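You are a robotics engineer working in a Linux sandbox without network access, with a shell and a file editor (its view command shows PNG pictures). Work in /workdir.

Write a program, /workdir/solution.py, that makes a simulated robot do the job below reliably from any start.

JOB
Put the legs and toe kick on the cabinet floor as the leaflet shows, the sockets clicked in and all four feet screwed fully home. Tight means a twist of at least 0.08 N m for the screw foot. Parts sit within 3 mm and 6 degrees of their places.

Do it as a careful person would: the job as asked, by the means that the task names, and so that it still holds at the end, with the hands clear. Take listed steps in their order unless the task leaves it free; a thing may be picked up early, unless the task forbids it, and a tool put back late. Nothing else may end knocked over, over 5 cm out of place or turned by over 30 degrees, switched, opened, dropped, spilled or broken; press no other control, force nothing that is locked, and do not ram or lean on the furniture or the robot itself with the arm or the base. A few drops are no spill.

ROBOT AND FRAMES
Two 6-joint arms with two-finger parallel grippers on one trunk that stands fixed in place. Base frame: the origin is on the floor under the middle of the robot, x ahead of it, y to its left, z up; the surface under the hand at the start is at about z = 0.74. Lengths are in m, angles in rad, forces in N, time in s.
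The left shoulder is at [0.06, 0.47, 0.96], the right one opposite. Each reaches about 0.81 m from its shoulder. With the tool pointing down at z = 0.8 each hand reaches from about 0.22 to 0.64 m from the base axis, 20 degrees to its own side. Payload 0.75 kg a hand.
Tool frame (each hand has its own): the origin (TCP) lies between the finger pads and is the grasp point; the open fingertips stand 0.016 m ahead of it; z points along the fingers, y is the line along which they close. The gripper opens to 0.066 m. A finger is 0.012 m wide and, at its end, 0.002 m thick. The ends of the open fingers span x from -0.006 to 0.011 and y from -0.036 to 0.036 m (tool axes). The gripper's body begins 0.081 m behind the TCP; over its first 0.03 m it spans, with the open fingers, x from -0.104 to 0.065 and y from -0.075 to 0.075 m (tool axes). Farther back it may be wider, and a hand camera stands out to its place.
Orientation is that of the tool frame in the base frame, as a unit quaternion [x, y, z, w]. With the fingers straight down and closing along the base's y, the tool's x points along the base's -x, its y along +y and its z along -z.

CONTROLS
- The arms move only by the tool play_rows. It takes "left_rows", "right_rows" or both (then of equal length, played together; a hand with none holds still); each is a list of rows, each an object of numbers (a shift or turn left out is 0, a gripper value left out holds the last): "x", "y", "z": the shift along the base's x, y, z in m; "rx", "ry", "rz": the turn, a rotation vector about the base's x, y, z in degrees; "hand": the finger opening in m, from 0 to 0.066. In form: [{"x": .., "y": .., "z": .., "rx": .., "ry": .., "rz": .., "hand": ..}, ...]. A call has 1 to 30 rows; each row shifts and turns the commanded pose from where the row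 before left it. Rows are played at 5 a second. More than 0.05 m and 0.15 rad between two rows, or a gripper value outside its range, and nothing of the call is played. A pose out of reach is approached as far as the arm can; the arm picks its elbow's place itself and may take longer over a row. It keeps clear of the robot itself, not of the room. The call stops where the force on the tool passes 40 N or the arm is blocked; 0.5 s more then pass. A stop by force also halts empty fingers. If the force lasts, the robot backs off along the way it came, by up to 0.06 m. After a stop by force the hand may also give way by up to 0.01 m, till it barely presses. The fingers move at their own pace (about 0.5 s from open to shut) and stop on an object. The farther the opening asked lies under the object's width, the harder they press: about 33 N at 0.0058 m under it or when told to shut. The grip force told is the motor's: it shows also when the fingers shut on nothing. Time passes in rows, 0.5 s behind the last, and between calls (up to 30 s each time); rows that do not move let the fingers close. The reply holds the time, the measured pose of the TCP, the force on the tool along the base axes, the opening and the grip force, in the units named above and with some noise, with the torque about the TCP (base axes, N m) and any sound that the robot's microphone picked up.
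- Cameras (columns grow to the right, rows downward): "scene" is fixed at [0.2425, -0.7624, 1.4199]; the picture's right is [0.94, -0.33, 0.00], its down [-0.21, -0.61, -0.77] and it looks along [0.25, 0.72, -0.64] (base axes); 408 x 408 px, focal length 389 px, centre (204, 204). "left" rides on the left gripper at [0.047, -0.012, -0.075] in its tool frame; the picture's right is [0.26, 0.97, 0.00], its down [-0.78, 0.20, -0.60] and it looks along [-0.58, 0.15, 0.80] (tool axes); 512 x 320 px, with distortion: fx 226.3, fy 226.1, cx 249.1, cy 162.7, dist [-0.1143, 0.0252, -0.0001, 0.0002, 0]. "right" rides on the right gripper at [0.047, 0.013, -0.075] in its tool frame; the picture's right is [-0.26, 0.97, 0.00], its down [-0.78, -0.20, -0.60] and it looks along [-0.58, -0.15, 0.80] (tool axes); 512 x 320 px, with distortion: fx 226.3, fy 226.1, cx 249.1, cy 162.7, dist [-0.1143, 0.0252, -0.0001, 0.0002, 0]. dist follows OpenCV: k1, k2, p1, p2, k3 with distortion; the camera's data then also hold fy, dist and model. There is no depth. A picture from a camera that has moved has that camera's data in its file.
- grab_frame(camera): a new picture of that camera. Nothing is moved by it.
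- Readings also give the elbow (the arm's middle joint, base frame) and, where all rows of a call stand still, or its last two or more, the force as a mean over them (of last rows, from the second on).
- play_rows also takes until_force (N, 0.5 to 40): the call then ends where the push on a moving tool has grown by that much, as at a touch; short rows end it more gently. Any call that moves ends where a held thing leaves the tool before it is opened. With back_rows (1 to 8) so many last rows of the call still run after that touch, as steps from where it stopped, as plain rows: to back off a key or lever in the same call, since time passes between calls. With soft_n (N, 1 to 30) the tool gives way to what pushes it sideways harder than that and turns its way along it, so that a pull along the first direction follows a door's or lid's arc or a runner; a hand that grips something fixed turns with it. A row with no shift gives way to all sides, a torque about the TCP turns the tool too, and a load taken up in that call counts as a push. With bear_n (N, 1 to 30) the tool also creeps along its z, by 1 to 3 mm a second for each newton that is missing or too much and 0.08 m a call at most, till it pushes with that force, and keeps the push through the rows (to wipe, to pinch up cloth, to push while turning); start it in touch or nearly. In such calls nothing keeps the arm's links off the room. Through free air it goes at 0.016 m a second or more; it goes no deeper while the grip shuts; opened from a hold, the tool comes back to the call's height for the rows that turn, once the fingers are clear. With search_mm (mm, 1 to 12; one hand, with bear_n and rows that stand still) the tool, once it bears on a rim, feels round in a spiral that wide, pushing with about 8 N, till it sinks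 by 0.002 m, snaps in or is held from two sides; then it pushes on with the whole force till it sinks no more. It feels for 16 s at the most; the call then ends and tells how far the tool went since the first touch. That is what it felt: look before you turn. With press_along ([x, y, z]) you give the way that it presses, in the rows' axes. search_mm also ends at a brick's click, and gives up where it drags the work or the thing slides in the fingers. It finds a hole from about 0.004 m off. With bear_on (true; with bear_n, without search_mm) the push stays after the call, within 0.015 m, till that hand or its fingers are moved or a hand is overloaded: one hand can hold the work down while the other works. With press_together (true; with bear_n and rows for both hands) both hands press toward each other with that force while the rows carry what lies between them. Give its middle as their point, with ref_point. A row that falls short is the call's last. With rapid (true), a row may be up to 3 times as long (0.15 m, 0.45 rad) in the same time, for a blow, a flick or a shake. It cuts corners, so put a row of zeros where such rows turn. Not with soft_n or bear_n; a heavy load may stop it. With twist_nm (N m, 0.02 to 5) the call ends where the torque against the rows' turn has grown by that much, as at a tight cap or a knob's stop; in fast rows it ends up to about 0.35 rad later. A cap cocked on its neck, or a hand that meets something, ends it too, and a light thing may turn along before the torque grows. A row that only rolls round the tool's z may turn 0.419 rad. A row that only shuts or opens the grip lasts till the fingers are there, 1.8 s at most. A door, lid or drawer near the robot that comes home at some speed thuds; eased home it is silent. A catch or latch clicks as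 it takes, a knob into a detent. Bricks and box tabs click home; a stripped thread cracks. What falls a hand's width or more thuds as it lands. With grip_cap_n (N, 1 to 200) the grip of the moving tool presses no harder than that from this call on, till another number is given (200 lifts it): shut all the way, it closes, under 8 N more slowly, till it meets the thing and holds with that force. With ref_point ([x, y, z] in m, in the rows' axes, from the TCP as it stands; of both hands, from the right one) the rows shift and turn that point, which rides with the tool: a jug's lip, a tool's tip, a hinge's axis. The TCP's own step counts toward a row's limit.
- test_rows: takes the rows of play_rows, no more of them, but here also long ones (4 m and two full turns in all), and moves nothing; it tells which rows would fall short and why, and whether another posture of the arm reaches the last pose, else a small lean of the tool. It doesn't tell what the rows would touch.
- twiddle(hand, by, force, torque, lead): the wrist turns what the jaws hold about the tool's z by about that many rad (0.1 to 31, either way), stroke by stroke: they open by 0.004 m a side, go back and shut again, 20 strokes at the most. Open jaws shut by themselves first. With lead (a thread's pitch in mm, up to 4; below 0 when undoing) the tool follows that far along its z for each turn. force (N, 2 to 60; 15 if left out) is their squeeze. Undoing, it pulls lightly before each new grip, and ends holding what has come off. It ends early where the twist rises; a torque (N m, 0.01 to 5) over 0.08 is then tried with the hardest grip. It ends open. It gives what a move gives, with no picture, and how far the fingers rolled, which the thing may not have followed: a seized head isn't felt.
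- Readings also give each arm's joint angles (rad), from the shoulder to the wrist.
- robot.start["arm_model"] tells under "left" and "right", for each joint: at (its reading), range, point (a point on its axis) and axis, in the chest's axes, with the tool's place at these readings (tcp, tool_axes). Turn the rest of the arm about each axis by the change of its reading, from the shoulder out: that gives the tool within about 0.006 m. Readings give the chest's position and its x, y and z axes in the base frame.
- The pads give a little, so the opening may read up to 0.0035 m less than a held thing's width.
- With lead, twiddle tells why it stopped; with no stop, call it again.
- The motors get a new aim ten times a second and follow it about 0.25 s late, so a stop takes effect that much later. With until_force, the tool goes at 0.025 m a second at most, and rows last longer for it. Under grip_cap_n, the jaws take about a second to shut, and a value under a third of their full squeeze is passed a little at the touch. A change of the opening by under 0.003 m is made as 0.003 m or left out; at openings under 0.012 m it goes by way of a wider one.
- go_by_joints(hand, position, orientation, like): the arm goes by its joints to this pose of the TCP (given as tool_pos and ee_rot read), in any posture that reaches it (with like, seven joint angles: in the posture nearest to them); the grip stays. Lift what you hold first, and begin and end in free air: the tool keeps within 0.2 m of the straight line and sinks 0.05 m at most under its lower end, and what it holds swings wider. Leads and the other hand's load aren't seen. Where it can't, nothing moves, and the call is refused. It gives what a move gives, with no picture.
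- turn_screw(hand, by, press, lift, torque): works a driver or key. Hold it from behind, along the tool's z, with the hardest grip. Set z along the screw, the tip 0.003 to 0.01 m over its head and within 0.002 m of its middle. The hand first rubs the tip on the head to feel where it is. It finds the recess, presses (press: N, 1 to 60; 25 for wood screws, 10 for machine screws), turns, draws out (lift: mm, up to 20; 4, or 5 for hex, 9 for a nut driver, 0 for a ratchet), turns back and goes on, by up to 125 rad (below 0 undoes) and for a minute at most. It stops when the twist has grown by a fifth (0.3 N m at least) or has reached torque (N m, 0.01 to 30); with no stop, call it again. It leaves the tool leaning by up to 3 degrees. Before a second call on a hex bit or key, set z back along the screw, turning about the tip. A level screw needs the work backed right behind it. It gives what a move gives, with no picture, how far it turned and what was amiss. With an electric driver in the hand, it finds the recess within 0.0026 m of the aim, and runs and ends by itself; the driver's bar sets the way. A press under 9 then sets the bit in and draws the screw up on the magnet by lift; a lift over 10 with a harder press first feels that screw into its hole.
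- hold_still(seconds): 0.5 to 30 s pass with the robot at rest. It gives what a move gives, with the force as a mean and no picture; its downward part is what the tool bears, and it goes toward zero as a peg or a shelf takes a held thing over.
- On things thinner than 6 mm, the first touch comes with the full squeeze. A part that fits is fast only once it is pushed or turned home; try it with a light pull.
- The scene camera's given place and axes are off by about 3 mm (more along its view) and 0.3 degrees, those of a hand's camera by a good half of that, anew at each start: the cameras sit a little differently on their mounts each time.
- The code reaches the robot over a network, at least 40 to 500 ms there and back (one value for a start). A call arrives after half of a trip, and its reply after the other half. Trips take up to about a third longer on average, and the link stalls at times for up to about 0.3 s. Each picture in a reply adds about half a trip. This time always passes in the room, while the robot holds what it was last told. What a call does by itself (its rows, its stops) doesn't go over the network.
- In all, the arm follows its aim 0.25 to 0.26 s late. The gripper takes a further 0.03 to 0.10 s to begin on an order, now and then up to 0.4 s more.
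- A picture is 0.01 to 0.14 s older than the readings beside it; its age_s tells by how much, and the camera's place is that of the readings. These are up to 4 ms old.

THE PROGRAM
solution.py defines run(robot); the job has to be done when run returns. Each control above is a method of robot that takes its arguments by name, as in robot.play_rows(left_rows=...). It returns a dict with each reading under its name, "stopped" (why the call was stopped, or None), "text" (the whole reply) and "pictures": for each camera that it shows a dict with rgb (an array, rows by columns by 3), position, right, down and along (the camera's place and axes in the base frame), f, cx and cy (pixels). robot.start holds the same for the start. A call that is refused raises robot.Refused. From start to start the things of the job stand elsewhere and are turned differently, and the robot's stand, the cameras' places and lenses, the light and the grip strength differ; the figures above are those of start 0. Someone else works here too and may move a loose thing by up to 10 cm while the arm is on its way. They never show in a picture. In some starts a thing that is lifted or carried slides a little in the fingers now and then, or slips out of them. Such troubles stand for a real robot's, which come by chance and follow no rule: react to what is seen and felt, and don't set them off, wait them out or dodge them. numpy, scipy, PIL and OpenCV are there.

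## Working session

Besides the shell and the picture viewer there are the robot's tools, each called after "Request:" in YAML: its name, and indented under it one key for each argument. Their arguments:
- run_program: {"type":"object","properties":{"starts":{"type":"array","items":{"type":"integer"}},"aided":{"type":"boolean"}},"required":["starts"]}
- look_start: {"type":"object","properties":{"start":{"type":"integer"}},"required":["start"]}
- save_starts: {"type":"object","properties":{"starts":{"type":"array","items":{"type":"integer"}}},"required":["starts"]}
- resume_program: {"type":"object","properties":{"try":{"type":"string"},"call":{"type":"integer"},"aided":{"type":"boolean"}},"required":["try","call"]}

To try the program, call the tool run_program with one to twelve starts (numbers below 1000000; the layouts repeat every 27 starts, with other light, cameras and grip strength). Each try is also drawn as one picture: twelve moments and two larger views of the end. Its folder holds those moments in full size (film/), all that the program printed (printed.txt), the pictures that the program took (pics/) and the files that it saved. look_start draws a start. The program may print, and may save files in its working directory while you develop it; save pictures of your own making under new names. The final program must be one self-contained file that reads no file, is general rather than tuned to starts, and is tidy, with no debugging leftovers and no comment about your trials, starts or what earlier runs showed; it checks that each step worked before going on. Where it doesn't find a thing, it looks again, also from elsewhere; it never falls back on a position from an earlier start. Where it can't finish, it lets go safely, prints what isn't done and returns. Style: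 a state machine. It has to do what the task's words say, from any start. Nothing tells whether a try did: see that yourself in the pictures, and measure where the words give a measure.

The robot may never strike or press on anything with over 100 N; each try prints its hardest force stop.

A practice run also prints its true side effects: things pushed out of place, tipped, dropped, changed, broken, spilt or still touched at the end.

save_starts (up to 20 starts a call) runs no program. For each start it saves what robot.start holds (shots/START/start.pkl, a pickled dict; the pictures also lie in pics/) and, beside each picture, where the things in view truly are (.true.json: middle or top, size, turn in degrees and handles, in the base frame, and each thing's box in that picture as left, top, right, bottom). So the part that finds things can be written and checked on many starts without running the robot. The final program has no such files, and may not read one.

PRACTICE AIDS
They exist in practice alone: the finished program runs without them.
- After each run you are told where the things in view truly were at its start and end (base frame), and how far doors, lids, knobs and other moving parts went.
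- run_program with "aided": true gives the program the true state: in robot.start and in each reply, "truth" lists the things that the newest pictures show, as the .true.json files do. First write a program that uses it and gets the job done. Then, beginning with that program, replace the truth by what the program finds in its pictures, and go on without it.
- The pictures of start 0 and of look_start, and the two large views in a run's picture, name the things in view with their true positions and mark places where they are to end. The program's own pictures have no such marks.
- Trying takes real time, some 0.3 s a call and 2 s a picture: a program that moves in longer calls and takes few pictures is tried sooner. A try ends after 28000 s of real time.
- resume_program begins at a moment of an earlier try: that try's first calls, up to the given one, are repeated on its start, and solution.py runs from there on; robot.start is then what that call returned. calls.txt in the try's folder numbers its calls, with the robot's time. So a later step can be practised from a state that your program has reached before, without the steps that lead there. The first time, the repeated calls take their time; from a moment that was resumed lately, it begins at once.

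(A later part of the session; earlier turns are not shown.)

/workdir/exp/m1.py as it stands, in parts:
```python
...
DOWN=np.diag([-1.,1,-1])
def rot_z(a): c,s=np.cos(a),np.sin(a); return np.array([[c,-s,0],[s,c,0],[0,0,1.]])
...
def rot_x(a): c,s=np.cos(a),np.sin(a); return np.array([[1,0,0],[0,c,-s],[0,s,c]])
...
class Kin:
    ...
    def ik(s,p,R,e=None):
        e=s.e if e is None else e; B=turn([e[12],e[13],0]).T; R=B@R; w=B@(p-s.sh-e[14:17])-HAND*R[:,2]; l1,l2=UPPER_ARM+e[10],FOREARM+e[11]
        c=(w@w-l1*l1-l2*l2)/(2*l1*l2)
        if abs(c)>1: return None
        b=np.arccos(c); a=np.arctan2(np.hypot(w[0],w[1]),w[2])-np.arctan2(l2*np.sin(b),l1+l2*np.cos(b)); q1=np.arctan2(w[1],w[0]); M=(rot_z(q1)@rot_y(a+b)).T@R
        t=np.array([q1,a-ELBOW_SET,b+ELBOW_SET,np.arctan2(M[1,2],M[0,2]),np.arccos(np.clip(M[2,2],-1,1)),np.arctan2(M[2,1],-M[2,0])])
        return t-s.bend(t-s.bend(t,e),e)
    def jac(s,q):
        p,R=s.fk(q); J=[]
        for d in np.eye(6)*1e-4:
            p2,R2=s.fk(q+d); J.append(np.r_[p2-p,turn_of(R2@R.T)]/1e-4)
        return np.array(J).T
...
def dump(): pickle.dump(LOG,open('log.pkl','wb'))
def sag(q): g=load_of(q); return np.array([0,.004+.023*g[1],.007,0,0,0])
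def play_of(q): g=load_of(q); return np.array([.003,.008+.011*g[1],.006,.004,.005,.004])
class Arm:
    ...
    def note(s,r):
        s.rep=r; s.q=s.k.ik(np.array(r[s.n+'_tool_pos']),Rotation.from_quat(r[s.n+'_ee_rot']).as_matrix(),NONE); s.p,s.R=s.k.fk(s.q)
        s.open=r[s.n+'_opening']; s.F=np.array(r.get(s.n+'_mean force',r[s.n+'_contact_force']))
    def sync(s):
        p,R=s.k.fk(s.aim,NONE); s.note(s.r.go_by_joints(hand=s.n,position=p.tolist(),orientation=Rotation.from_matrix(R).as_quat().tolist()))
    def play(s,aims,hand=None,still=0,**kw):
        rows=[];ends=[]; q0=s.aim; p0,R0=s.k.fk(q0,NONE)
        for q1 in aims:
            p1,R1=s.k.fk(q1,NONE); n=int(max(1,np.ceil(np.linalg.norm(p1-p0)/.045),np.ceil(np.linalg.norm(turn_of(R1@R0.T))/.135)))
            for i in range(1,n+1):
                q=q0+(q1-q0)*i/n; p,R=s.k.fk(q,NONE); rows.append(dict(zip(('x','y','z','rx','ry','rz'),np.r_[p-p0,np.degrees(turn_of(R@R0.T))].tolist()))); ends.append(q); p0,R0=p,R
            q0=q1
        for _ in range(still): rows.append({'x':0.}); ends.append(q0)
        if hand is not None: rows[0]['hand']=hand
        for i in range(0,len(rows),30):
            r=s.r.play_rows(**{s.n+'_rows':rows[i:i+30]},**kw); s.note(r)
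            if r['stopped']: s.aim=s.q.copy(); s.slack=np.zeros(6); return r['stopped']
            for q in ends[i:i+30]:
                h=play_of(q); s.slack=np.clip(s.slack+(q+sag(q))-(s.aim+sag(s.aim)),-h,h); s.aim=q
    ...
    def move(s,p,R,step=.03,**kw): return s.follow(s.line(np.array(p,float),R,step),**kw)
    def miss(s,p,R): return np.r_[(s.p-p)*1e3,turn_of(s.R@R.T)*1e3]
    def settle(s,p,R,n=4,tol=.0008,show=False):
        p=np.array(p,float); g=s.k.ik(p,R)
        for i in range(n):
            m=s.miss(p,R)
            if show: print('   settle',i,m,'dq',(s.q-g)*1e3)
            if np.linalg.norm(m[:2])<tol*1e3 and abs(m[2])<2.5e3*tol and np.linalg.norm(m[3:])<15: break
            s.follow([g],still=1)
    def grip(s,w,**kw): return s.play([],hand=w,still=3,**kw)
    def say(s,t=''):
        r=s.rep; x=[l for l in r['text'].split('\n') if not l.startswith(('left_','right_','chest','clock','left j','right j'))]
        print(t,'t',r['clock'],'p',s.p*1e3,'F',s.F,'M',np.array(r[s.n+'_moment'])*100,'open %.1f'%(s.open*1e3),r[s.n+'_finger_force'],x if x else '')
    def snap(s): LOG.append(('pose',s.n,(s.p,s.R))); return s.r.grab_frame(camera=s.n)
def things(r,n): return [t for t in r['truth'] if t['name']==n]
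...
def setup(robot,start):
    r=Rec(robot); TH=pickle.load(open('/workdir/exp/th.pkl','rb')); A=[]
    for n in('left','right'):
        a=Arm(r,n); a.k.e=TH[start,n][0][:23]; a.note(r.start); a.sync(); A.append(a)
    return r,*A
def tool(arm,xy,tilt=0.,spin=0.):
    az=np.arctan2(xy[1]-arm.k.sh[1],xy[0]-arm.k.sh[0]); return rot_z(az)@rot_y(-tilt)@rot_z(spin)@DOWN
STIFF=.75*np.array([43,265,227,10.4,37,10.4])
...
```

Request:
resume_program:
  try: "009_start0"
  call: 95
  aided: true

```text
start 0: the program ran to its end; ended at 342 s after 131 calls; force stops 0; side effects: cl foot2 is still touched; picture: runs/012_start0/film.png
truly, at the start (base frame, m): cabinet floor middle [0.408, 0.037, 0.749], turned -101.0 degrees; cabinet leg middle [0.629, 0.429, 0.782], turned -72.0 degrees; cabinet leg middle [0.47, 0.452, 0.782], turned -34.0 degrees; cabinet leg middle [0.721, -0.28, 0.782], turned -111.0 degrees; cabinet leg middle [0.453, -0.429, 0.782], turned 62.0 degrees; toe kick middle [0.617, 0.027, 0.781], turned 88.0 degrees; leg socket middle [0.403, 0.329, 0.76], turned 139.0 degrees; leg socket middle [0.627, 0.292, 0.76], turned 30.0 degrees; leg socket middle [0.302, 0.388, 0.76], turned -102.0 degrees; leg socket middle [0.511, 0.27, 0.76], turned -166.0 degrees; screw foot middle [0.532, -0.268, 0.757], turned -169.0 degrees; screw foot middle [0.332, -0.361, 0.757], turned -41.0 degrees; screw foot middle [0.413, -0.222, 0.757], turned -118.0 degrees; screw foot middle [0.329, -0.244, 0.757], turned -93.0 degrees
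truly, at the end (base frame, m): cabinet floor middle [0.408, 0.038, 0.749], turned -101.0 degrees; cabinet leg middle [0.629, 0.429, 0.782], turned -72.0 degrees; cabinet leg middle [0.381, 0.155, 0.806], turned -140.0 degrees; cabinet leg middle [0.721, -0.28, 0.782], turned -111.0 degrees; cabinet leg middle [0.453, -0.429, 0.782], turned 62.0 degrees; toe kick middle [0.617, 0.027, 0.781], turned 88.0 degrees; leg socket middle [0.381, 0.155, 0.768], turned 115.0 degrees; leg socket middle [0.627, 0.292, 0.76], turned 30.0 degrees; leg socket middle [0.511, 0.27, 0.76], turned -166.0 degrees; screw foot middle [0.532, -0.268, 0.757], turned -169.0 degrees; screw foot middle [0.332, -0.361, 0.757], turned -41.0 degrees; screw foot middle [0.38, 0.155, 0.849], turned 0.0 degrees; screw foot middle [0.329, -0.244, 0.757], turned -93.0 degrees; leaflet middle [0.802, 0.056, 0.873], turned -87.0 degrees
g -125 rel 279 z [0.834, 0.87] xy [0.382, 0.159] tilt 2 sock 115 floor -102
3 2 lag 13 Mz -0.02 Fz 32.63 z 862.2 False False foot 126 leg -126 rel 252 z [0.834, 0.87] xy [0.383, 0.159] tilt 1 sock 115 floor -102
3 3 lag 13 Mz 0.03 Fz 30.42 z 862.0 False False foot 97 leg -127 rel 224 z [0.834, 0.869] xy [0.383, 0.159] tilt 1 sock 115 floor -102
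3 4 lag 14 Mz 0.04 Fz 27.73 z 861.8 False False foot 69 leg -128 rel 197 z [0.834, 0.869] xy [0.384, 0.159] tilt 1 sock 115 floor -102
4 0 lag 13 Mz 0.08 Fz 23.48 z 861.5 False False foot 42 leg -128 rel 170 z [0.833, 0.871] xy [0.38, 0.156] tilt 4 sock 115 floor -102
4 1 lag 11 Mz 0.03 Fz 20.34 z 861.3 False False foot 13 leg -129 rel 142 z [0.833, 0.87] xy [0.38, 0.157] tilt 4 sock 115 floor -102
4 2 lag 8 Mz -0.06 Fz 26.0 z 861.0 False False foot -16 leg -130 rel 114 z [0.833, 0.87] xy [0.38, 0.158] tilt 4 sock 115 floor -102
4 3 lag 12 Mz 0.05 Fz 24.3 z 860.4 False False foot -44 leg -130 rel 86 z [0.832, 0.87] xy [0.38, 0.16] tilt 4 sock 115 floor -102
4 4 lag 8 Mz 0.08 Fz 22.32 z 860.3 False False foot -73 leg -131 rel 58 z [0.832, 0.87] xy [0.381, 0.162] tilt 4 sock 115 floor -102
5 0 lag 10 Mz 0.08 Fz 18.78 z 863.3 False False foot -102 leg -132 rel 30 z [0.833, 0.868] xy [0.382, 0.154] tilt 2 sock 115 floor -102
5 1 lag 4 Mz -0.06 Fz 19.59 z 863.5 False False foot -131 leg -133 rel 2 z [0.832, 0.868] xy [0.382, 0.155] tilt 2 sock 115 floor -102
5 2 lag 7 Mz -0.03 Fz 19.35 z 862.9 False False foot -159 leg -134 rel 335 z [0.832, 0.868] xy [0.382, 0.155] tilt 2 sock 115 floor -102
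5 3 lag 6 Mz 0.0 Fz 16.49 z 863.1 False False foot 172 leg -135 rel 307 z [0.832, 0.868] xy [0.381, 0.155] tilt 2 sock 115 floor -102
5 4 lag 11 Mz 0.07 Fz 20.01 z 862.8 False False foot 143 leg -136 rel 279 z [0.831, 0.868] xy [0.381, 0.156] tilt 3 sock 115 floor -102
6 0 lag 10 Mz -0.03 Fz 27.11 z 862.9 False False foot 115 leg -137 rel 252 z [0.831, 0.867] xy [0.382, 0.155] tilt 2 sock 115 floor -102
6 1 lag 15 Mz -0.09 Fz 27.94 z 862.6 False False foot 87 leg -138 rel 225 z [0.831, 0.867] xy [0.382, 0.156] tilt 2 sock 115 floor -102
6 2 lag 13 Mz -0.01 Fz 22.73 z 862.5 False False foot 58 leg -138 rel 196 z [0.831, 0.866] xy [0.381, 0.156] tilt 1 sock 115 floor -101
6 3 lag 5 Mz -0.03 Fz 20.25 z 862.2 False False foot 29 leg -139 rel 168 z [0.831, 0.866] xy [0.38, 0.157] tilt 1 sock 115 floor -101
6 4 lag 4 Mz -0.02 Fz 22.15 z 862.1 False False foot 1 leg -140 rel 141 z [0.83, 0.866] xy [0.379, 0.157] tilt 2 sock 115 floor -101
```

```bash
cd /workdir && head -16 runs/012_start0/printed.txt | cut -c1-200
```

```text
on t 154.2 p [381.9 152.6 866.6] F [ 6.5 -5.4  5.7] M [24. 39.  3.] open 45.8 33.2 
foot -81 leg -76 rel 355 z [0.839, 0.873] xy [0.381, 0.153] tilt 1 sock 115 floor -101
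0 0 lag 2 Mz 0.07 Fz 15.05 z 866.2 False False foot -109 leg -77 rel 328 z [0.838, 0.873] xy [0.381, 0.154] tilt 1 sock 115 floor -101
0 1 lag 7 Mz 0.0 Fz 15.86 z 866.0 False False foot -138 leg -78 rel 300 z [0.838, 0.873] xy [0.381, 0.154] tilt 1 sock 115 floor -101
0 2 lag 3 Mz 0.06 Fz 13.93 z 865.8 False False foot -166 leg -79 rel 273 z [0.838, 0.873] xy [0.381, 0.154] tilt 1 sock 115 floor -101
0 3 lag 4 Mz 0.02 Fz 14.36 z 865.5 False False foot 165 leg -80 rel 245 z [0.838, 0.872] xy [0.381, 0.154] tilt 0 sock 115 floor -101
0 4 lag 4 Mz -0.03 Fz 16.03 z 865.2 False False foot 136 leg -81 rel 217 z [0.838, 0.872] xy [0.381, 0.154] tilt 0 sock 115 floor -101
1 0 lag -1 Mz 0.02 Fz 1.5 z 858.7 False False foot 107 leg -82 rel 189 z [0.838, 0.872] xy [0.381, 0.154] tilt 0 sock 116 floor -101
1 1 lag 7 Mz 0.01 Fz 1.25 z 858.7 False False foot 79 leg -87 rel 166 z [0.837, 0.872] xy [0.379, 0.154] tilt 1 sock 116 floor -101
1 2 lag 7 Mz 0.09 Fz 0.04 z 858.6 False False foot 51 leg -98 rel 149 z [0.837, 0.873] xy [0.378, 0.155] tilt 1 sock 116 floor -100
1 3 lag 5 Mz 0.04 Fz -0.01 z 858.3 False False foot 22 leg -121 rel 143 z [0.837, 0.873] xy [0.376, 0.155] tilt 2 sock 117 floor -100
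1 4 lag 13 Mz 0.1 Fz -0.12 z 858.0 False False foot -6 leg -123 rel 117 z [0.837, 0.872] xy [0.375, 0.156] tilt 2 sock 117 floor -100
2 0 lag 12 Mz 0.09 Fz 2.41 z 865.3 False False foot -32 leg -121 rel 89 z [0.836, 0.874] xy [0.377, 0.161] tilt 4 sock 117 floor -100
2 1 lag 11 Mz 0.1 Fz 2.93 z 864.9 False False foot -61 leg -122 rel 61 z [0.835, 0.873] xy [0.379, 0.16] tilt 5 sock 117 floor -100
2 2 lag 6 Mz 0.11 Fz 2.71 z 864.7 False False foot -90 leg -122 rel 32 z [0.835, 0.873] xy [0.382, 0.158] tilt 5 sock 116 floor -100
2 3 lag 5 Mz 0.08 Fz 0.4 z 864.6 False False foot -119 leg -122 rel 3 z [0.835, 0.873] xy [0.385, 0.156] tilt 5 sock 116 floor -101
```

```bash
cd /workdir && cat > exp/e10.py <<'E'
def st(a,h):
    q=a.snap(); g=lambda n:[x for x in things(q,n) if np.linalg.norm(x['centre'][:2]-h)<(.15 if 'floor' in n else .02)][0]
    f,l,s,b=map(g,('screw foot','cabinet leg','leg socket','cabinet floor')); a.h=np.array(f['centre'][:2]); return 'foot %d leg %d rel %d z %s xy %s tilt %d sock %d floor %d'%(f['yaw'],l['yaw'],(f['yaw']-l['yaw'])%360,f['centre'][2],f['centre'][:2],f['tilt'],s['yaw'],b['yaw'])
def run(robot):
    try:
        r,L,Rr=setup(robot,0); h=np.array([.382,.153]); top=.848
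        R=tool(L,h); L.settle([*h,.885],R); L.move([*h,.875],R); L.settle([*h,.87],R); L.move([*h,.865],R,still=1); L.say('on'); print(st(L,h))
        for k,f in enumerate((8,15,15,15,20,20)):
            a0=L.aim.copy(); d=(L.k.jac(L.q).T@[0,0,-1,0,0,0])/STIFF; L.play([a0+d*f],still=1); n=3 if k<3 else 8; span=2.8-L.aim[5]
            for i in range(n):
                a=L.aim.copy(); a[5]+=span/n; s=L.play([a],still=2); lag=(L.aim-L.q)[5]; print(k,i,'lag %.0f'%(lag*1e3),'Mz',L.rep['left_moment'][2],'Fz %.0f'%L.F[2],'z %.1f'%(L.p[2]*1e3),'heard' in L.rep['text'] or '',s or '',st(L,h))
            a=a0.copy(); a[5]=L.aim[5]; L.play([a]); L.grip(.066); st(L,h); h=L.h
            L.play([L.k.ik(np.r_[h,.89],L.R)]); a=L.aim.copy(); a[5]=-2.8; L.play([a]); R=tool(L,h,0,2.8); L.move([*h,.875],R); L.settle([*h,.87],R,n=1); L.settle([*h,.863],R,n=3); L.grip(0.); print('regrip',L.miss([*h,.863],R),L.open)
    finally: dump()
E
cat exp/m1.py exp/e10.py > solution.py
```

```text
(no output)
```

Request:
resume_program:
  try: "009_start0"
  call: 95
  aided: true

```text
start 0: the program crashed; ended at 171 s after 24 calls; force stops 0; side effects: none; picture: runs/013_start0/film.png
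truly, at the start (base frame, m): cabinet floor middle [0.408, 0.037, 0.749], turned -101.0 degrees; cabinet leg middle [0.629, 0.429, 0.782], turned -72.0 degrees; cabinet leg middle [0.47, 0.452, 0.782], turned -34.0 degrees; cabinet leg middle [0.721, -0.28, 0.782], turned -111.0 degrees; cabinet leg middle [0.453, -0.429, 0.782], turned 62.0 degrees; toe kick middle [0.617, 0.027, 0.781], turned 88.0 degrees; leg socket middle [0.403, 0.329, 0.76], turned 139.0 degrees; leg socket middle [0.627, 0.292, 0.76], turned 30.0 degrees; leg socket middle [0.302, 0.388, 0.76], turned -102.0 degrees; leg socket middle [0.511, 0.27, 0.76], turned -166.0 degrees; screw foot middle [0.532, -0.268, 0.757], turned -169.0 degrees; screw foot middle [0.332, -0.361, 0.757], turned -41.0 degrees; screw foot middle [0.413, -0.222, 0.757], turned -118.0 degrees; screw foot middle [0.329, -0.244, 0.757], turned -93.0 degrees
truly, at the end (base frame, m): cabinet floor middle [0.409, 0.035, 0.749], turned -101.0 degrees; cabinet leg middle [0.629, 0.429, 0.782], turned -72.0 degrees; cabinet leg middle [0.382, 0.153, 0.806], turned -80.0 degrees; cabinet leg middle [0.721, -0.28, 0.782], turned -111.0 degrees; cabinet leg middle [0.453, -0.429, 0.782], turned 62.0 degrees; toe kick middle [0.617, 0.027, 0.781], turned 88.0 degrees; leg socket middle [0.382, 0.153, 0.768], turned 115.0 degrees; leg socket middle [0.627, 0.292, 0.76], turned 30.0 degrees; leg socket middle [0.302, 0.388, 0.76], turned -102.0 degrees; leg socket middle [0.511, 0.27, 0.76], turned -166.0 degrees; screw foot middle [0.532, -0.268, 0.757], turned -169.0 degrees; screw foot middle [0.332, -0.361, 0.757], turned -41.0 degrees; screw foot middle [0.382, 0.153, 0.855], turned 123.0 degrees; screw foot middle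 [0.329, -0.244, 0.757], turned -93.0 degrees; leaflet middle [0.802, 0.056, 0.873], turned -87.0 degrees
on t 154.2 p [381.9 152.6 866.6] F [ 6.5 -5.4  5.7] M [24. 39.  3.] open 45.8 33.2 
foot -81 leg -76 rel 355 z 0.856 xy [0.381, 0.153] tilt 1 sock 115 floor -101
0 0 lag 3 Mz 0.02 Fz 14 z 865.9   foot -133 leg -78 rel 305 z 0.855 xy [0.381, 0.154] tilt 1 sock 115 floor -101
0 1 lag 6 Mz 0.02 Fz 14 z 865.4   foot 175 leg -79 rel 254 z 0.855 xy [0.381, 0.154] tilt 1 sock 115 floor -101
0 2 lag 8 Mz 0.01 Fz 9 z 865.0   foot 123 leg -80 rel 203 z 0.855 xy [0.382, 0.153] tilt 0 sock 115 floor -101
Traceback (most recent call last):
  File "solution.py", line 131, in run
    L.play([L.k.ik(np.r_[h,.89],L.R)]); a=L.aim.copy(); a[5]=-2.8; L.play([a]); R=tool(L,h,0,2.8); L.move([*h,.875],R); L.settle([*h,.87],R,n=1); L.settle([*h,.863],R,n=3); L.grip(0.); print('regrip',L.miss([*h,.863],R),L.open)
                                                                   ~~~~~~^^^^^
  File "solution.py", line 64, in play
    r=s.r.play_rows(**{s.n+'_rows':rows[i:i+30]},**kw); s.note(r)
  File "solution.py", line 41, in f
    r=getattr(s.r,n)(**k); LOG.append((n,k,r)); return r
Refused: row 1 steps farther than a row can; nothing moved
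```

```bash
cd /workdir && head -22 runs/013_start0/printed.txt | cut -c1-200
```

```text
on t 154.2 p [381.9 152.6 866.6] F [ 6.5 -5.4  5.7] M [24. 39.  3.] open 45.8 33.2 
foot -81 leg -76 rel 355 z 0.856 xy [0.381, 0.153] tilt 1 sock 115 floor -101
0 0 lag 3 Mz 0.02 Fz 14 z 865.9   foot -133 leg -78 rel 305 z 0.855 xy [0.381, 0.154] tilt 1 sock 115 floor -101
0 1 lag 6 Mz 0.02 Fz 14 z 865.4   foot 175 leg -79 rel 254 z 0.855 xy [0.381, 0.154] tilt 1 sock 115 floor -101
0 2 lag 8 Mz 0.01 Fz 9 z 865.0   foot 123 leg -80 rel 203 z 0.855 xy [0.382, 0.153] tilt 0 sock 115 floor -101
Traceback (most recent call last):
  File "solution.py", line 131, in run
    L.play([L.k.ik(np.r_[h,.89],L.R)]); a=L.aim.copy(); a[5]=-2.8; L.play([a]); R=tool(L,h,0,2.8); L.move([*h,.875],R); L.settle([*h,.87],R,n=1); L.settle([*h,.863],R,n=3); L.grip(0.); print('regrip',
                                                                   ~~~~~~^^^^^
  File "solution.py", line 64, in play
    r=s.r.play_rows(**{s.n+'_rows':rows[i:i+30]},**kw); s.note(r)
  File "solution.py", line 41, in f
    r=getattr(s.r,n)(**k); LOG.append((n,k,r)); return r
```

```bash
cd /workdir && sed -i 's|np.ceil(np.linalg.norm(turn_of(R1@R0.T))/.135)))|np.ceil(np.linalg.norm(turn_of(R1@R0.T))/.135),np.ceil(np.abs(q1-q0).max()/.135)))|' exp/m1.py && cat exp/m1.py exp/e10.py > solution.py
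```

```text
(no output)
```

Request:
resume_program:
  try: "009_start0"
  call: 95
  aided: true

```text
start 0: the program ran to its end; ended at 409 s after 152 calls; force stops 0; side effects: cl foot2 is still touched; picture: runs/014_start0/film.png
truly, at the start (base frame, m): cabinet floor middle [0.408, 0.037, 0.749], turned -101.0 degrees; cabinet leg middle [0.629, 0.429, 0.782], turned -72.0 degrees; cabinet leg middle [0.47, 0.452, 0.782], turned -34.0 degrees; cabinet leg middle [0.721, -0.28, 0.782], turned -111.0 degrees; cabinet leg middle [0.453, -0.429, 0.782], turned 62.0 degrees; toe kick middle [0.617, 0.027, 0.781], turned 88.0 degrees; leg socket middle [0.403, 0.329, 0.76], turned 139.0 degrees; leg socket middle [0.627, 0.292, 0.76], turned 30.0 degrees; leg socket middle [0.302, 0.388, 0.76], turned -102.0 degrees; leg socket middle [0.511, 0.27, 0.76], turned -166.0 degrees; screw foot middle [0.532, -0.268, 0.757], turned -169.0 degrees; screw foot middle [0.332, -0.361, 0.757], turned -41.0 degrees; screw foot middle [0.413, -0.222, 0.757], turned -118.0 degrees; screw foot middle [0.329, -0.244, 0.757], turned -93.0 degrees
truly, at the end (base frame, m): cabinet floor middle [0.408, 0.037, 0.749], turned -101.0 degrees; cabinet leg middle [0.629, 0.429, 0.782], turned -72.0 degrees; cabinet leg middle [0.38, 0.155, 0.806], turned -8.0 degrees; cabinet leg middle [0.721, -0.28, 0.782], turned -111.0 degrees; cabinet leg middle [0.453, -0.429, 0.782], turned 62.0 degrees; toe kick middle [0.617, 0.027, 0.781], turned 88.0 degrees; leg socket middle [0.38, 0.154, 0.768], turned 116.0 degrees; leg socket middle [0.627, 0.292, 0.76], turned 30.0 degrees; leg socket middle [0.302, 0.388, 0.76], turned -102.0 degrees; leg socket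 middle [0.511, 0.27, 0.76], turned -166.0 degrees; screw foot middle [0.532, -0.268, 0.757], turned -169.0 degrees; screw foot middle [0.332, -0.361, 0.757], turned -41.0 degrees; screw foot middle [0.38, 0.155, 0.847], turned -13.0 degrees; screw foot middle [0.329, -0.244, 0.757], turned -93.0 degrees; leaflet middle [0.802, 0.056, 0.873], turned -87.0 degrees
-101
3 3 lag 16 Mz 0.02 Fz 24 z 861.7   foot 55 leg -94 rel 149 z 0.848 xy [0.38, 0.155] tilt 1 sock 116 floor -101
3 4 lag 18 Mz -0.01 Fz 17 z 861.6   foot 15 leg -95 rel 110 z 0.848 xy [0.381, 0.155] tilt 1 sock 116 floor -101
3 5 lag 20 Mz 0.02 Fz 16 z 861.3   foot -24 leg -96 rel 72 z 0.848 xy [0.381, 0.155] tilt 1 sock 116 floor -101
3 6 lag 15 Mz -0.04 Fz 17 z 861.2   foot -64 leg -97 rel 33 z 0.847 xy [0.381, 0.154] tilt 1 sock 116 floor -101
3 7 lag 16 Mz 0.01 Fz 22 z 860.8   foot -103 leg -106 rel 3 z 0.847 xy [0.381, 0.154] tilt 0 sock 116 floor -101
regrip [ 0.3  0.4 -1.  -0.9  2.3  1.1] 0.0462
4 0 lag 18 Mz 0.04 Fz 29 z 861.5   foot -142 leg -137 rel 355 z 0.847 xy [0.38, 0.155] tilt 1 sock 116 floor -101
4 1 lag 16 Mz 0.1 Fz 27 z 861.5   foot 179 leg -177 rel 356 z 0.847 xy [0.38, 0.155] tilt 1 sock 116 floor -101
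4 2 lag 18 Mz 0.17 Fz 33 z 861.3   foot 139 leg 144 rel 355 z 0.847 xy [0.38, 0.155] tilt 1 sock 116 floor -101
4 3 lag 19 Mz 0.09 Fz 33 z 861.2   foot 100 leg 105 rel 355 z 0.847 xy [0.38, 0.155] tilt 1 sock 116 floor -101
4 4 lag 13 Mz 0.07 Fz 29 z 861.2   foot 60 leg 65 rel 355 z 0.847 xy [0.38, 0.155] tilt 1 sock 116 floor -101
4 5 lag 14 Mz 0.09 Fz 29 z 861.2   foot 21 leg 26 rel 355 z 0.847 xy [0.38, 0.155] tilt 1 sock 116 floor -101
4 6 lag 12 Mz 0.04 Fz 28 z 861.1   foot -18 leg -14 rel 356 z 0.847 xy [0.38, 0.155] tilt 0 sock 116 floor -101
4 7 lag 6 Mz 0.0 Fz 32 z 861.2   foot -58 leg -53 rel 355 z 0.847 xy [0.379, 0.155] tilt 0 sock 116 floor -101
regrip [-0.1 -0.  -1.   4.2 -3.8  5.4] 0.0462
5 0 lag 13 Mz 0.04 Fz 28 z 861.8   foot -97 leg -92 rel 355 z 0.847 xy [0.379, 0.155] tilt 0 sock 116 floor -101
5 1 lag 14 Mz 0.14 Fz 28 z 861.7   foot -136 leg -132 rel 356 z 0.847 xy [0.38, 0.155] tilt 0 sock 116 floor -101
5 2 lag 23 Mz 0.13 Fz 33 z 861.5   foot -175 leg -171 rel 356 z 0.847 xy [0.379, 0.155] tilt 0 sock 116 floor -101
5 3 lag 22 Mz 0.07 Fz 35 z 861.5   foot 145 leg 150 rel 355 z 0.847 xy [0.379, 0.154] tilt 1 sock 116 floor -101
5 4 lag 24 Mz 0.07 Fz 31 z 861.5   foot 106 leg 110 rel 356 z 0.847 xy [0.379, 0.155] tilt 1 sock 116 floor -101
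5 5 lag 16 Mz 0.03 Fz 28 z 861.3   foot 66 leg 71 rel 355 z 0.847 xy [0.379, 0.155] tilt 1 sock 116 floor -101
5 6 lag 10 Mz 0.06 Fz 27 z 861.1   foot 27 leg 31 rel 356 z 0.847 xy [0.379, 0.155] tilt 0 sock 116 floor -101
5 7 lag 12 Mz 0.08 Fz 27 z 861.0   foot -13 leg -8 rel 355 z 0.847 xy [0.379, 0.155] tilt 0 sock 116 floor -101
regrip [ 0.9 -1.  -1.4 -6.2 -8.6  3.7] 0.0462
```

```bash
cd /workdir && sed -n '6,22p' runs/014_start0/printed.txt | cut -c1-200
```

```text
regrip [-0.8 -0.9  1.2 -5.3  2.8  6. ] 0.0462
1 0 lag 13 Mz 0.04 Fz 22 z 862.9   foot 18 leg -82 rel 100 z 0.854 xy [0.381, 0.154] tilt 0 sock 115 floor -101
1 1 lag 10 Mz 0.07 Fz 16 z 862.2   foot -87 leg -84 rel 357 z 0.853 xy [0.382, 0.155] tilt 1 sock 115 floor -101
1 2 lag 4 Mz 0.06 Fz 18 z 861.1   foot 167 leg -85 rel 252 z 0.852 xy [0.381, 0.153] tilt 0 sock 115 floor -101
regrip [-0.3 -2.3  0.9 -1.7  7.7 -8.4] 0.0462
2 0 lag 12 Mz 0.07 Fz 21 z 862.4   foot 62 leg -88 rel 150 z 0.851 xy [0.381, 0.154] tilt 1 sock 115 floor -101
2 1 lag 10 Mz 0.0 Fz 18 z 861.5   foot -43 leg -89 rel 46 z 0.85 xy [0.382, 0.154] tilt 1 sock 115 floor -101
2 2 lag 7 Mz 0.0 Fz 15 z 860.7   foot -148 leg -91 rel 303 z 0.849 xy [0.379, 0.153] tilt 1 sock 116 floor -101
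regrip [ 0.1 -0.3  0.7  2.7  7.1 -1.2] 0.0462
3 0 lag 13 Mz -0.01 Fz 19 z 863.0   foot 173 leg -92 rel 265 z 0.849 xy [0.38, 0.154] tilt 0 sock 116 floor -101
3 1 lag 13 Mz -0.06 Fz 19 z 862.8   foot 133 leg -92 rel 225 z 0.849 xy [0.38, 0.155] tilt 0 sock 116 floor -101
3 2 lag 18 Mz 0.02 Fz 17 z 862.4   foot 94 leg -93 rel 187 z 0.848 xy [0.38, 0.155] tilt 0 sock 116 floor -101
3 3 lag 16 Mz 0.02 Fz 24 z 861.7   foot 55 leg -94 rel 149 z 0.848 xy [0.38, 0.155] tilt 1 sock 116 floor -101
3 4 lag 18 Mz -0.01 Fz 17 z 861.6   foot 15 leg -95 rel 110 z 0.848 xy [0.381, 0.155] tilt 1 sock 116 floor -101
3 5 lag 20 Mz 0.02 Fz 16 z 861.3   foot -24 leg -96 rel 72 z 0.848 xy [0.381, 0.155] tilt 1 sock 116 floor -101
3 6 lag 15 Mz -0.04 Fz 17 z 861.2   foot -64 leg -97 rel 33 z 0.847 xy [0.381, 0.154] tilt 1 sock 116 floor -101
3 7 lag 16 Mz 0.01 Fz 22 z 860.8   foot -103 leg -106 rel 3 z 0.847 xy [0.381, 0.154] tilt 0 sock 116 floor -101
```

```bash
cd /workdir && tail -3 runs/014_start0/calls.txt; cat > exp/e11.py <<'E'
def run(robot):
    try:
        r,L,Rr=setup(robot,0); h=np.array([.379,.155]); p,R=L.p,L.R
        for f in (10,18,26):
          for tw in (.08,.12,.16,.22):
            L.sync(); L.move([*h,.861],L.R,still=1); a0=L.aim.copy(); d=(L.k.jac(L.q).T@[0,0,-1,0,0,0])/STIFF; L.play([a0+d*f],still=1); F=L.F.copy(); q=L.q[5]; m0=L.rep['left_moment'][2]
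            s=L.play([L.aim+np.r_[0,0,0,0,0,.04*i] for i in range(1,9)],twist_nm=tw); print(f,tw,'F',F,'turned %.2f'%(L.q[5]-q),m0,L.rep['left_moment'][2],(s or '')[:90])
            if not s: a0[5]=L.aim[5]; L.play([a0])
        print(L.rep['text'])
    finally: dump()
E
cat exp/m1.py exp/e11.py > solution.py
```

```text
245 405.8 s play_rows
246 407.1 s play_rows
247 408.9 s play_rows
```

Request:
resume_program:
  try: "014_start0"
  call: 247
  aided: true

```text
start 0: the program ran to its end; ended at 511 s after 61 calls; force stops 8, the hardest at 46 N; side effects: cl foot2 is still touched; picture: runs/015_start0/film.png
truly, at the start (base frame, m): cabinet floor middle [0.408, 0.037, 0.749], turned -101.0 degrees; cabinet leg middle [0.629, 0.429, 0.782], turned -72.0 degrees; cabinet leg middle [0.47, 0.452, 0.782], turned -34.0 degrees; cabinet leg middle [0.721, -0.28, 0.782], turned -111.0 degrees; cabinet leg middle [0.453, -0.429, 0.782], turned 62.0 degrees; toe kick middle [0.617, 0.027, 0.781], turned 88.0 degrees; leg socket middle [0.403, 0.329, 0.76], turned 139.0 degrees; leg socket middle [0.627, 0.292, 0.76], turned 30.0 degrees; leg socket middle [0.302, 0.388, 0.76], turned -102.0 degrees; leg socket middle [0.511, 0.27, 0.76], turned -166.0 degrees; screw foot middle [0.532, -0.268, 0.757], turned -169.0 degrees; screw foot middle [0.332, -0.361, 0.757], turned -41.0 degrees; screw foot middle [0.413, -0.222, 0.757], turned -118.0 degrees; screw foot middle [0.329, -0.244, 0.757], turned -93.0 degrees
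truly, at the end (base frame, m): cabinet floor middle [0.407, 0.038, 0.749], turned -101.0 degrees; cabinet leg middle [0.629, 0.429, 0.782], turned -72.0 degrees; cabinet leg middle [0.379, 0.156, 0.806], turned 141.0 degrees; cabinet leg middle [0.721, -0.28, 0.782], turned -111.0 degrees; cabinet leg middle [0.453, -0.429, 0.782], turned 62.0 degrees; toe kick middle [0.617, 0.027, 0.781], turned 88.0 degrees; leg socket middle [0.379, 0.155, 0.768], turned 116.0 degrees; leg socket middle [0.627, 0.292, 0.76], turned 30.0 degrees; leg socket middle [0.511, 0.27, 0.76], turned -166.0 degrees; screw foot middle [0.532, -0.268, 0.757], turned -169.0 degrees; screw foot middle [0.332, -0.361, 0.757], turned -41.0 degrees; screw foot middle [0.378, 0.156, 0.847], turned 136.0 degrees; screw foot middle [0.329, -0.244, 0.757], turned -93.0 degrees; leaflet middle [0.802, 0.056, 0.873], turned -87.0 degrees
10 0.08 F [ 14.  -13.2   9.8] turned 0.31 0.06 0.01 
10 0.12 F [ 13.4 -14.2  10.2] turned 0.31 0.0 0.17 
10 0.16 F [-3.9  3.7 18.3] turned 0.31 -0.02 0.07 
10 0.22 F [ 2.5 -2.3 30.6] turned 0.31 0.01 0.12 
18 0.08 F [-1.2  1.8  1.4] turned 0.32 -0.01 0.1 
18 0.12 F [-3.7  4.1 -0.2] turned 0.32 -0.01 0.08 
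18 0.16 F [-1.   1.5  1.3] turned 0.32 0.02 0.06 
18 0.22 F [-2.7  1.1  2.3] turned 0.32 -0.02 0.04 
26 0.08 F [-5.4  5.   0.2] turned 0.31 0.0 0.06 
26 0.12 F [-4.5  4.2  0.3] turned 0.32 -0.02 0.11 
26 0.16 F [-3.3  3.   0.9] turned 0.32 0.0 0.08 
26 0.22 F [ 14.7 -11.2  31.6] turned 0.19 0.01 -0.03 stopped in row 7 (left hand): the force on the tool passed its limit at 40 N (the readings
clock: 511.2
left_tool_pos: [0.3793, 0.1618, 0.8606]
left_ee_rot: [0.76, 0.649, -0.01, -0.02]
left_contact_force: [-1.6, 3.3, 0.3]
left_moment: [-0.28, -0.29, -0.03]
left_opening: 0.0462
left_finger_force: 32.4
left_joint angles: [0.761, 0.464, 0.0, 1.597, 0.017, 1.122, -0.974]
left_elbow: [0.1959, 0.3409, 1.202]
right_tool_pos: [0.2984, -0.3485, 1.0097]
right_ee_rot: [0.029, 0.999, 0.011, 0.019]
right_contact_force: [-0.6, -0.2, 0.2]
right_moment: [-0.03, -0.01, -0.02]
right_opening: 0.0661
right_finger_force: 0.0
right_joint angles: [0.469, -0.316, 0.0, 2.068, 0.003, 1.344, 0.525]
right_elbow: [0.0267, -0.487, 1.264]
left joints allow a turn about the tool's z of: [2.094, -4.014]
chest position: [-0.0, -0.0001, 0.9601]
chest axes: [[1.0, 0.0, 0.0001], [0.0, 1.0, 0.0], [-0.0001, 0.0, 1.0]]
stops so far: 8, the hardest at 46 N
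stopped in row 7 (left hand): the force on the tool passed its limit at 40 N (the readings are from after the stop); the commanded pose is now the measured one
```

```bash
cd /workdir && cat >> exp/m1.py <<'E'
def bear(a,f,q=None):
    q=a.q if q is None else q; d=(a.k.jac(q).T@[0,0,-1,0,0,0])/STIFF
    return q-sag(q)+d*f+np.sign(d)*play_of(q)*(np.abs(d)>2e-4)
E
cat > exp/e11.py <<'E'
def run(robot):
    try:
        r,L,Rr=setup(robot,0); h=np.array([.379,.155]); q0=L.q.copy()
        for f in (15,22,28):
          for tw in (.06,.1,.14,.18):
            q0[5]=L.q[5]; L.play([bear(L,f,q0)],still=2); F=L.F.copy(); q=L.q[5]; m0=L.rep['left_moment'][2]
            s=L.play([L.aim+np.r_[0,0,0,0,0,.04*i] for i in range(1,9)],twist_nm=tw); print(f,tw,'F',F,'p',L.p*1e3,'turned %.2f'%(L.q[5]-q),m0,L.rep['left_moment'][2],(s or '')[:90])
    finally: dump()
E
cat exp/m1.py exp/e11.py > solution.py
```

```text
(no output)
```

Request:
resume_program:
  try: "014_start0"
  call: 247
  aided: true

```text
start 0: the program ran to its end; ended at 469 s after 26 calls; force stops 2, the hardest at 40 N; side effects: cl foot2 is still touched; picture: runs/016_start0/film.png
truly, at the start (base frame, m): cabinet floor middle [0.408, 0.037, 0.749], turned -101.0 degrees; cabinet leg middle [0.629, 0.429, 0.782], turned -72.0 degrees; cabinet leg middle [0.47, 0.452, 0.782], turned -34.0 degrees; cabinet leg middle [0.721, -0.28, 0.782], turned -111.0 degrees; cabinet leg middle [0.453, -0.429, 0.782], turned 62.0 degrees; toe kick middle [0.617, 0.027, 0.781], turned 88.0 degrees; leg socket middle [0.403, 0.329, 0.76], turned 139.0 degrees; leg socket middle [0.627, 0.292, 0.76], turned 30.0 degrees; leg socket middle [0.302, 0.388, 0.76], turned -102.0 degrees; leg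 socket middle [0.511, 0.27, 0.76], turned -166.0 degrees; screw foot middle [0.532, -0.268, 0.757], turned -169.0 degrees; screw foot middle [0.332, -0.361, 0.757], turned -41.0 degrees; screw foot middle [0.413, -0.222, 0.757], turned -118.0 degrees; screw foot middle [0.329, -0.244, 0.757], turned -93.0 degrees
truly, at the end (base frame, m): cabinet floor middle [0.407, 0.038, 0.749], turned -101.0 degrees; cabinet leg middle [0.629, 0.429, 0.782], turned -72.0 degrees; cabinet leg middle [0.378, 0.156, 0.805], turned -171.0 degrees; cabinet leg middle [0.721, -0.28, 0.782], turned -111.0 degrees; cabinet leg middle [0.453, -0.429, 0.782], turned 62.0 degrees; toe kick middle [0.617, 0.027, 0.781], turned 88.0 degrees; leg socket middle [0.379, 0.155, 0.768], turned 116.0 degrees; leg socket middle [0.627, 0.292, 0.76], turned 30.0 degrees; leg socket middle [0.302, 0.388, 0.76], turned -102.0 degrees; leg socket middle [0.511, 0.27, 0.76], turned -166.0 degrees; screw foot middle [0.532, -0.268, 0.757], turned -169.0 degrees; screw foot middle [0.332, -0.361, 0.757], turned -41.0 degrees; screw foot middle [0.378, 0.157, 0.847], turned -175.0 degrees; screw foot middle [0.329, -0.244, 0.757], turned -93.0 degrees; leaflet middle [0.802, 0.056, 0.873], turned -87.0 degrees
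15 0.06 F [ 0.6 -1.9 21.5] p [381.  154.3 861.4] turned 0.02 -0.03 -0.04 stopped in row 3 (left hand): the torque grew by the amount asked; the commanded pose is n
15 0.1 F [ 10.5 -10.7  18.4] p [380.6 154.8 861.6] turned 0.32 -0.06 0.06 
15 0.14 F [ 1.1 -1.8 12.9] p [380.8 155.5 861.7] turned 0.32 0.0 0.07 
15 0.18 F [-1.9  2.4 12.4] p [380.5 155.4 861.8] turned 0.32 0.02 0.09 
22 0.06 F [ 3.  -2.4 17.9] p [380.3 155.2 861.9] turned 0.14 0.06 -0.09 stopped in row 5 (left hand): the torque grew by the amount asked; the commanded pose is n
22 0.1 F [ 10.7 -10.5  23.7] p [378.8 155.  861.6] turned 0.29 0.0 -0.09 stopped in row 8 (left hand): the torque grew by the amount asked; the commanded pose is n
22 0.14 F [ 3.6 -4.  21.3] p [378.4 155.3 861.1] turned 0.31 -0.03 0.13 
22 0.18 F [ 1.8 -2.4 23.4] p [377.6 155.4 861.2] turned 0.30 -0.05 0.14 
28 0.06 F [ 1.9 -2.5 28.7] p [377.4 155.7 861.4] turned 0.05 -0.06 -0.06 stopped in row 4 (left hand): the torque grew by the amount asked; the commanded pose is n
28 0.1 F [ 9.4 -8.  31.1] p [376.9 155.7 861. ] turned 0.17 0.07 -0.05 stopped in row 6 (left hand): the force on the tool passed its limit at 40 N (the readings
28 0.14 F [ 11.2 -11.7  31.2] p [377.  156.  861.6] turned 0.31 -0.05 0.07 
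28 0.18 F [ 1.4 -3.3 27.7] p [377.6 158.1 860.8] turned 0.31 0.0 0.17
```

```bash
cd /workdir && sed -n '24,34p' runs/008_start0/calls.txt | tr '\n' ';'; cat > exp/e12.py <<'E'
def st(a):
    q=a.snap(); print('     ',[(n[-4:],x['yaw'],x['centre'],x['tilt']) for n in('leg socket','cabinet floor') for x in things(q,n) if np.linalg.norm(x['centre'][:2]-a.p[:2])<(.25 if 'floor' in n else .02)])
def run(robot):
    try:
        r,L,Rr=setup(robot,0); L.say('a'); st(L); p=L.p.copy(); R=L.R.copy()
        L.move(p+[0,0,.002],R,still=1); L.say('b'); st(L)
        L.move(p+[-.03,-.03,.002],R,step=.005,still=1); L.say('c'); st(L)
        L.move(p+[-.03,-.06,.002],R,step=.005,still=1); L.say('d'); st(L)
        L.move(p+[-.08,-.10,.002],rot_z(.7)@R,step=.005,still=1); L.say('e'); st(L)
        L.move(p+[-.08,-.10,.012],rot_z(.7)@R,step=.005,still=1); L.say('lift'); st(L)
        L.move(p+[-.08,-.10,.0],rot_z(.7)@R,step=.005,still=1); L.say('down'); st(L)
        L.grip(.066); L.move(L.p+[0,0,.12],L.R); st(L)
    finally: dump()
E
cat exp/m1.py exp/e12.py > solution.py
```

```text
24 32.2 s play_rows;25 33.6 s play_rows;26 35.1 s play_rows;27 36.6 s play_rows;28 38.1 s play_rows;29 39.8 s play_rows;30 40.2 s grab_frame;31 42.1 s play_rows;32 44.1 s play_rows;33 44.5 s grab_frame;34 45.0 s grab_frame;
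```

Request:
resume_program:
  try: "008_start0"
  call: 26
  aided: true

```text
start 0: the program ran to its end; ended at 60 s after 18 calls; force stops 0; side effects: none; picture: runs/017_start0/film.png
truly, at the start (base frame, m): cabinet floor middle [0.408, 0.037, 0.749], turned -101.0 degrees; cabinet leg middle [0.629, 0.429, 0.782], turned -72.0 degrees; cabinet leg middle [0.47, 0.452, 0.782], turned -34.0 degrees; cabinet leg middle [0.721, -0.28, 0.782], turned -111.0 degrees; cabinet leg middle [0.453, -0.429, 0.782], turned 62.0 degrees; toe kick middle [0.617, 0.027, 0.781], turned 88.0 degrees; leg socket middle [0.403, 0.329, 0.76], turned 139.0 degrees; leg socket middle [0.627, 0.292, 0.76], turned 30.0 degrees; leg socket middle [0.302, 0.388, 0.76], turned -102.0 degrees; leg socket middle [0.511, 0.27, 0.76], turned -166.0 degrees; screw foot middle [0.532, -0.268, 0.757], turned -169.0 degrees; screw foot middle [0.332, -0.361, 0.757], turned -41.0 degrees; screw foot middle [0.413, -0.222, 0.757], turned -118.0 degrees; screw foot middle [0.329, -0.244, 0.757], turned -93.0 degrees
truly, at the end (base frame, m): cabinet floor middle [0.389, -0.03, 0.749], turned -69.0 degrees; cabinet leg middle [0.629, 0.429, 0.782], turned -72.0 degrees; cabinet leg middle [0.721, -0.28, 0.782], turned -111.0 degrees; cabinet leg middle [0.453, -0.429, 0.782], turned 62.0 degrees; toe kick middle [0.617, 0.027, 0.781], turned 88.0 degrees; leg socket middle [0.302, 0.054, 0.768], turned 150.0 degrees; leg socket middle [0.627, 0.292, 0.76], turned 30.0 degrees; leg socket middle [0.302, 0.388, 0.76], turned -102.0 degrees; leg socket middle [0.511, 0.27, 0.76], turned -166.0 degrees; screw foot middle [0.532, -0.268, 0.757], turned -169.0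 degrees; screw foot middle [0.332, -0.361, 0.757], turned -41.0 degrees; screw foot middle [0.413, -0.222, 0.757], turned -118.0 degrees; screw foot middle [0.329, -0.244, 0.757], turned -93.0 degrees
a t 36.3 p [381.8 152.3 780.8] F [-0.8  2.1  0.3] M [-27.   2.   3.] open 38.8 32.8 
      [('cket', 117.0, [0.382, 0.152, 0.768], 0), ('loor', -101.0, [0.409, 0.035, 0.749], 0)]
b t 39.3 p [381.6 152.3 780.8] F [ 7.5 -6.5 -9.6] M [-25. -26.  -6.] open 38.8 32.6 
      [('cket', 117.0, [0.382, 0.152, 0.768], 0), ('loor', -101.0, [0.409, 0.035, 0.749], 0)]
c t 42.8 p [353.1 125.4 783.8] F [-5.5  7.4 -7.6] M [-37. -21.  20.] open 38.8 33.0 
      [('cket', 119.0, [0.353, 0.126, 0.77], 1), ('loor', -99.0, [0.385, 0.009, 0.75], 1)]
d t 45.9 p [350.5  93.2 781.5] F [-11.2  16.8   0.9] M [-23. -27.   9.] open 38.5 32.0 
      [('cket', 119.0, [0.35, 0.093, 0.768], 0), ('loor', -99.0, [0.382, -0.024, 0.749], 0)]
e t 50.2 p [299.3  50.4 782.1] F [-9.3 16.6 -0.8] M [-26. -25. -36.] open 39.5 33.2 
      [('cket', 147.0, [0.301, 0.05, 0.768], 0), ('loor', -71.0, [0.384, -0.038, 0.749], 0)]
lift t 52.5 p [300.   54.2 783.3] F [  3.7 -10.2 -15.1] M [-57. -25. -33.] open 39.5 33.4 
      [('cket', 150.0, [0.301, 0.054, 0.769], 0), ('loor', -69.0, [0.388, -0.03, 0.75], 0)]
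down t 54.5 p [301.   53.5 783.5] F [-6.2  8.2 -0.9] M [ 56.  32. -12.] open 39.5 32.9 
      [('cket', 150.0, [0.302, 0.054, 0.769], 0), ('loor', -69.0, [0.389, -0.03, 0.75], 0)]
      [('cket', 150.0, [0.302, 0.054, 0.768], 0), ('loor', -69.0, [0.389, -0.03, 0.749], 0)]
```

```bash
cd /workdir && cat > exp/e13.py <<'E'
def st(a,t=''):
    q=a.snap(); print(t,(a.p*1e3),[(x['yaw'],x['centre'],x['tilt'],x['foot_top_z']) for x in things(q,'toe kick')])
def run(robot):
    try:
        r,L,Rr=setup(robot,7); L.move([.3,.35,1.0],DOWN); print(things(r.start,'toe kick'))
        A=Rr
        for p,t,s in (([.5,-.2,.95],.2,0),([.52,-.2,.88],.3,0),([.55,-.27,.90],.1,0),([.55,-.30,.90],.3,-1.2),([.56,-.33,.90],.2,1.2),([.53,-.12,.88],.5,0),([.57,-.13,.90],.7,0),([.55,-.04,.90],.8,0)):
            A.move(p,tool(A,p,t,s),still=1); st(A)
        A.move([.56,-.26,.92],tool(A,[.56,-.26],.2))
        R=rot_x(.3)@rot_z(np.pi/2)@DOWN; g=np.array([.595,-.26,.808]); A.move(g+[0,0,.08],R); st(A); A.move(g+[0,0,.02],R); A.settle(g,R); st(A); A.grip(0.); A.say('grip'); st(A)
        for dz in (.01,.02,.04,.07,.1): A.move(g+[0,0,dz],R,still=1); st(A,'up')
        A.note(r.hold_still(seconds=20)); st(A,'hold'); A.move([.4,-.26,.93],R,still=1); st(A,'carried'); r.grab_frame(camera='scene')
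        L.move([.36,.12,1.02],tool(L,[.36,.12],0,0)); st(L)
        A.move([.4,-.1,.9],R,still=1); st(A,'carried'); st(L)
    finally: dump()
E
cat exp/m1.py exp/e13.py > solution.py
```

```text
(no output)
```

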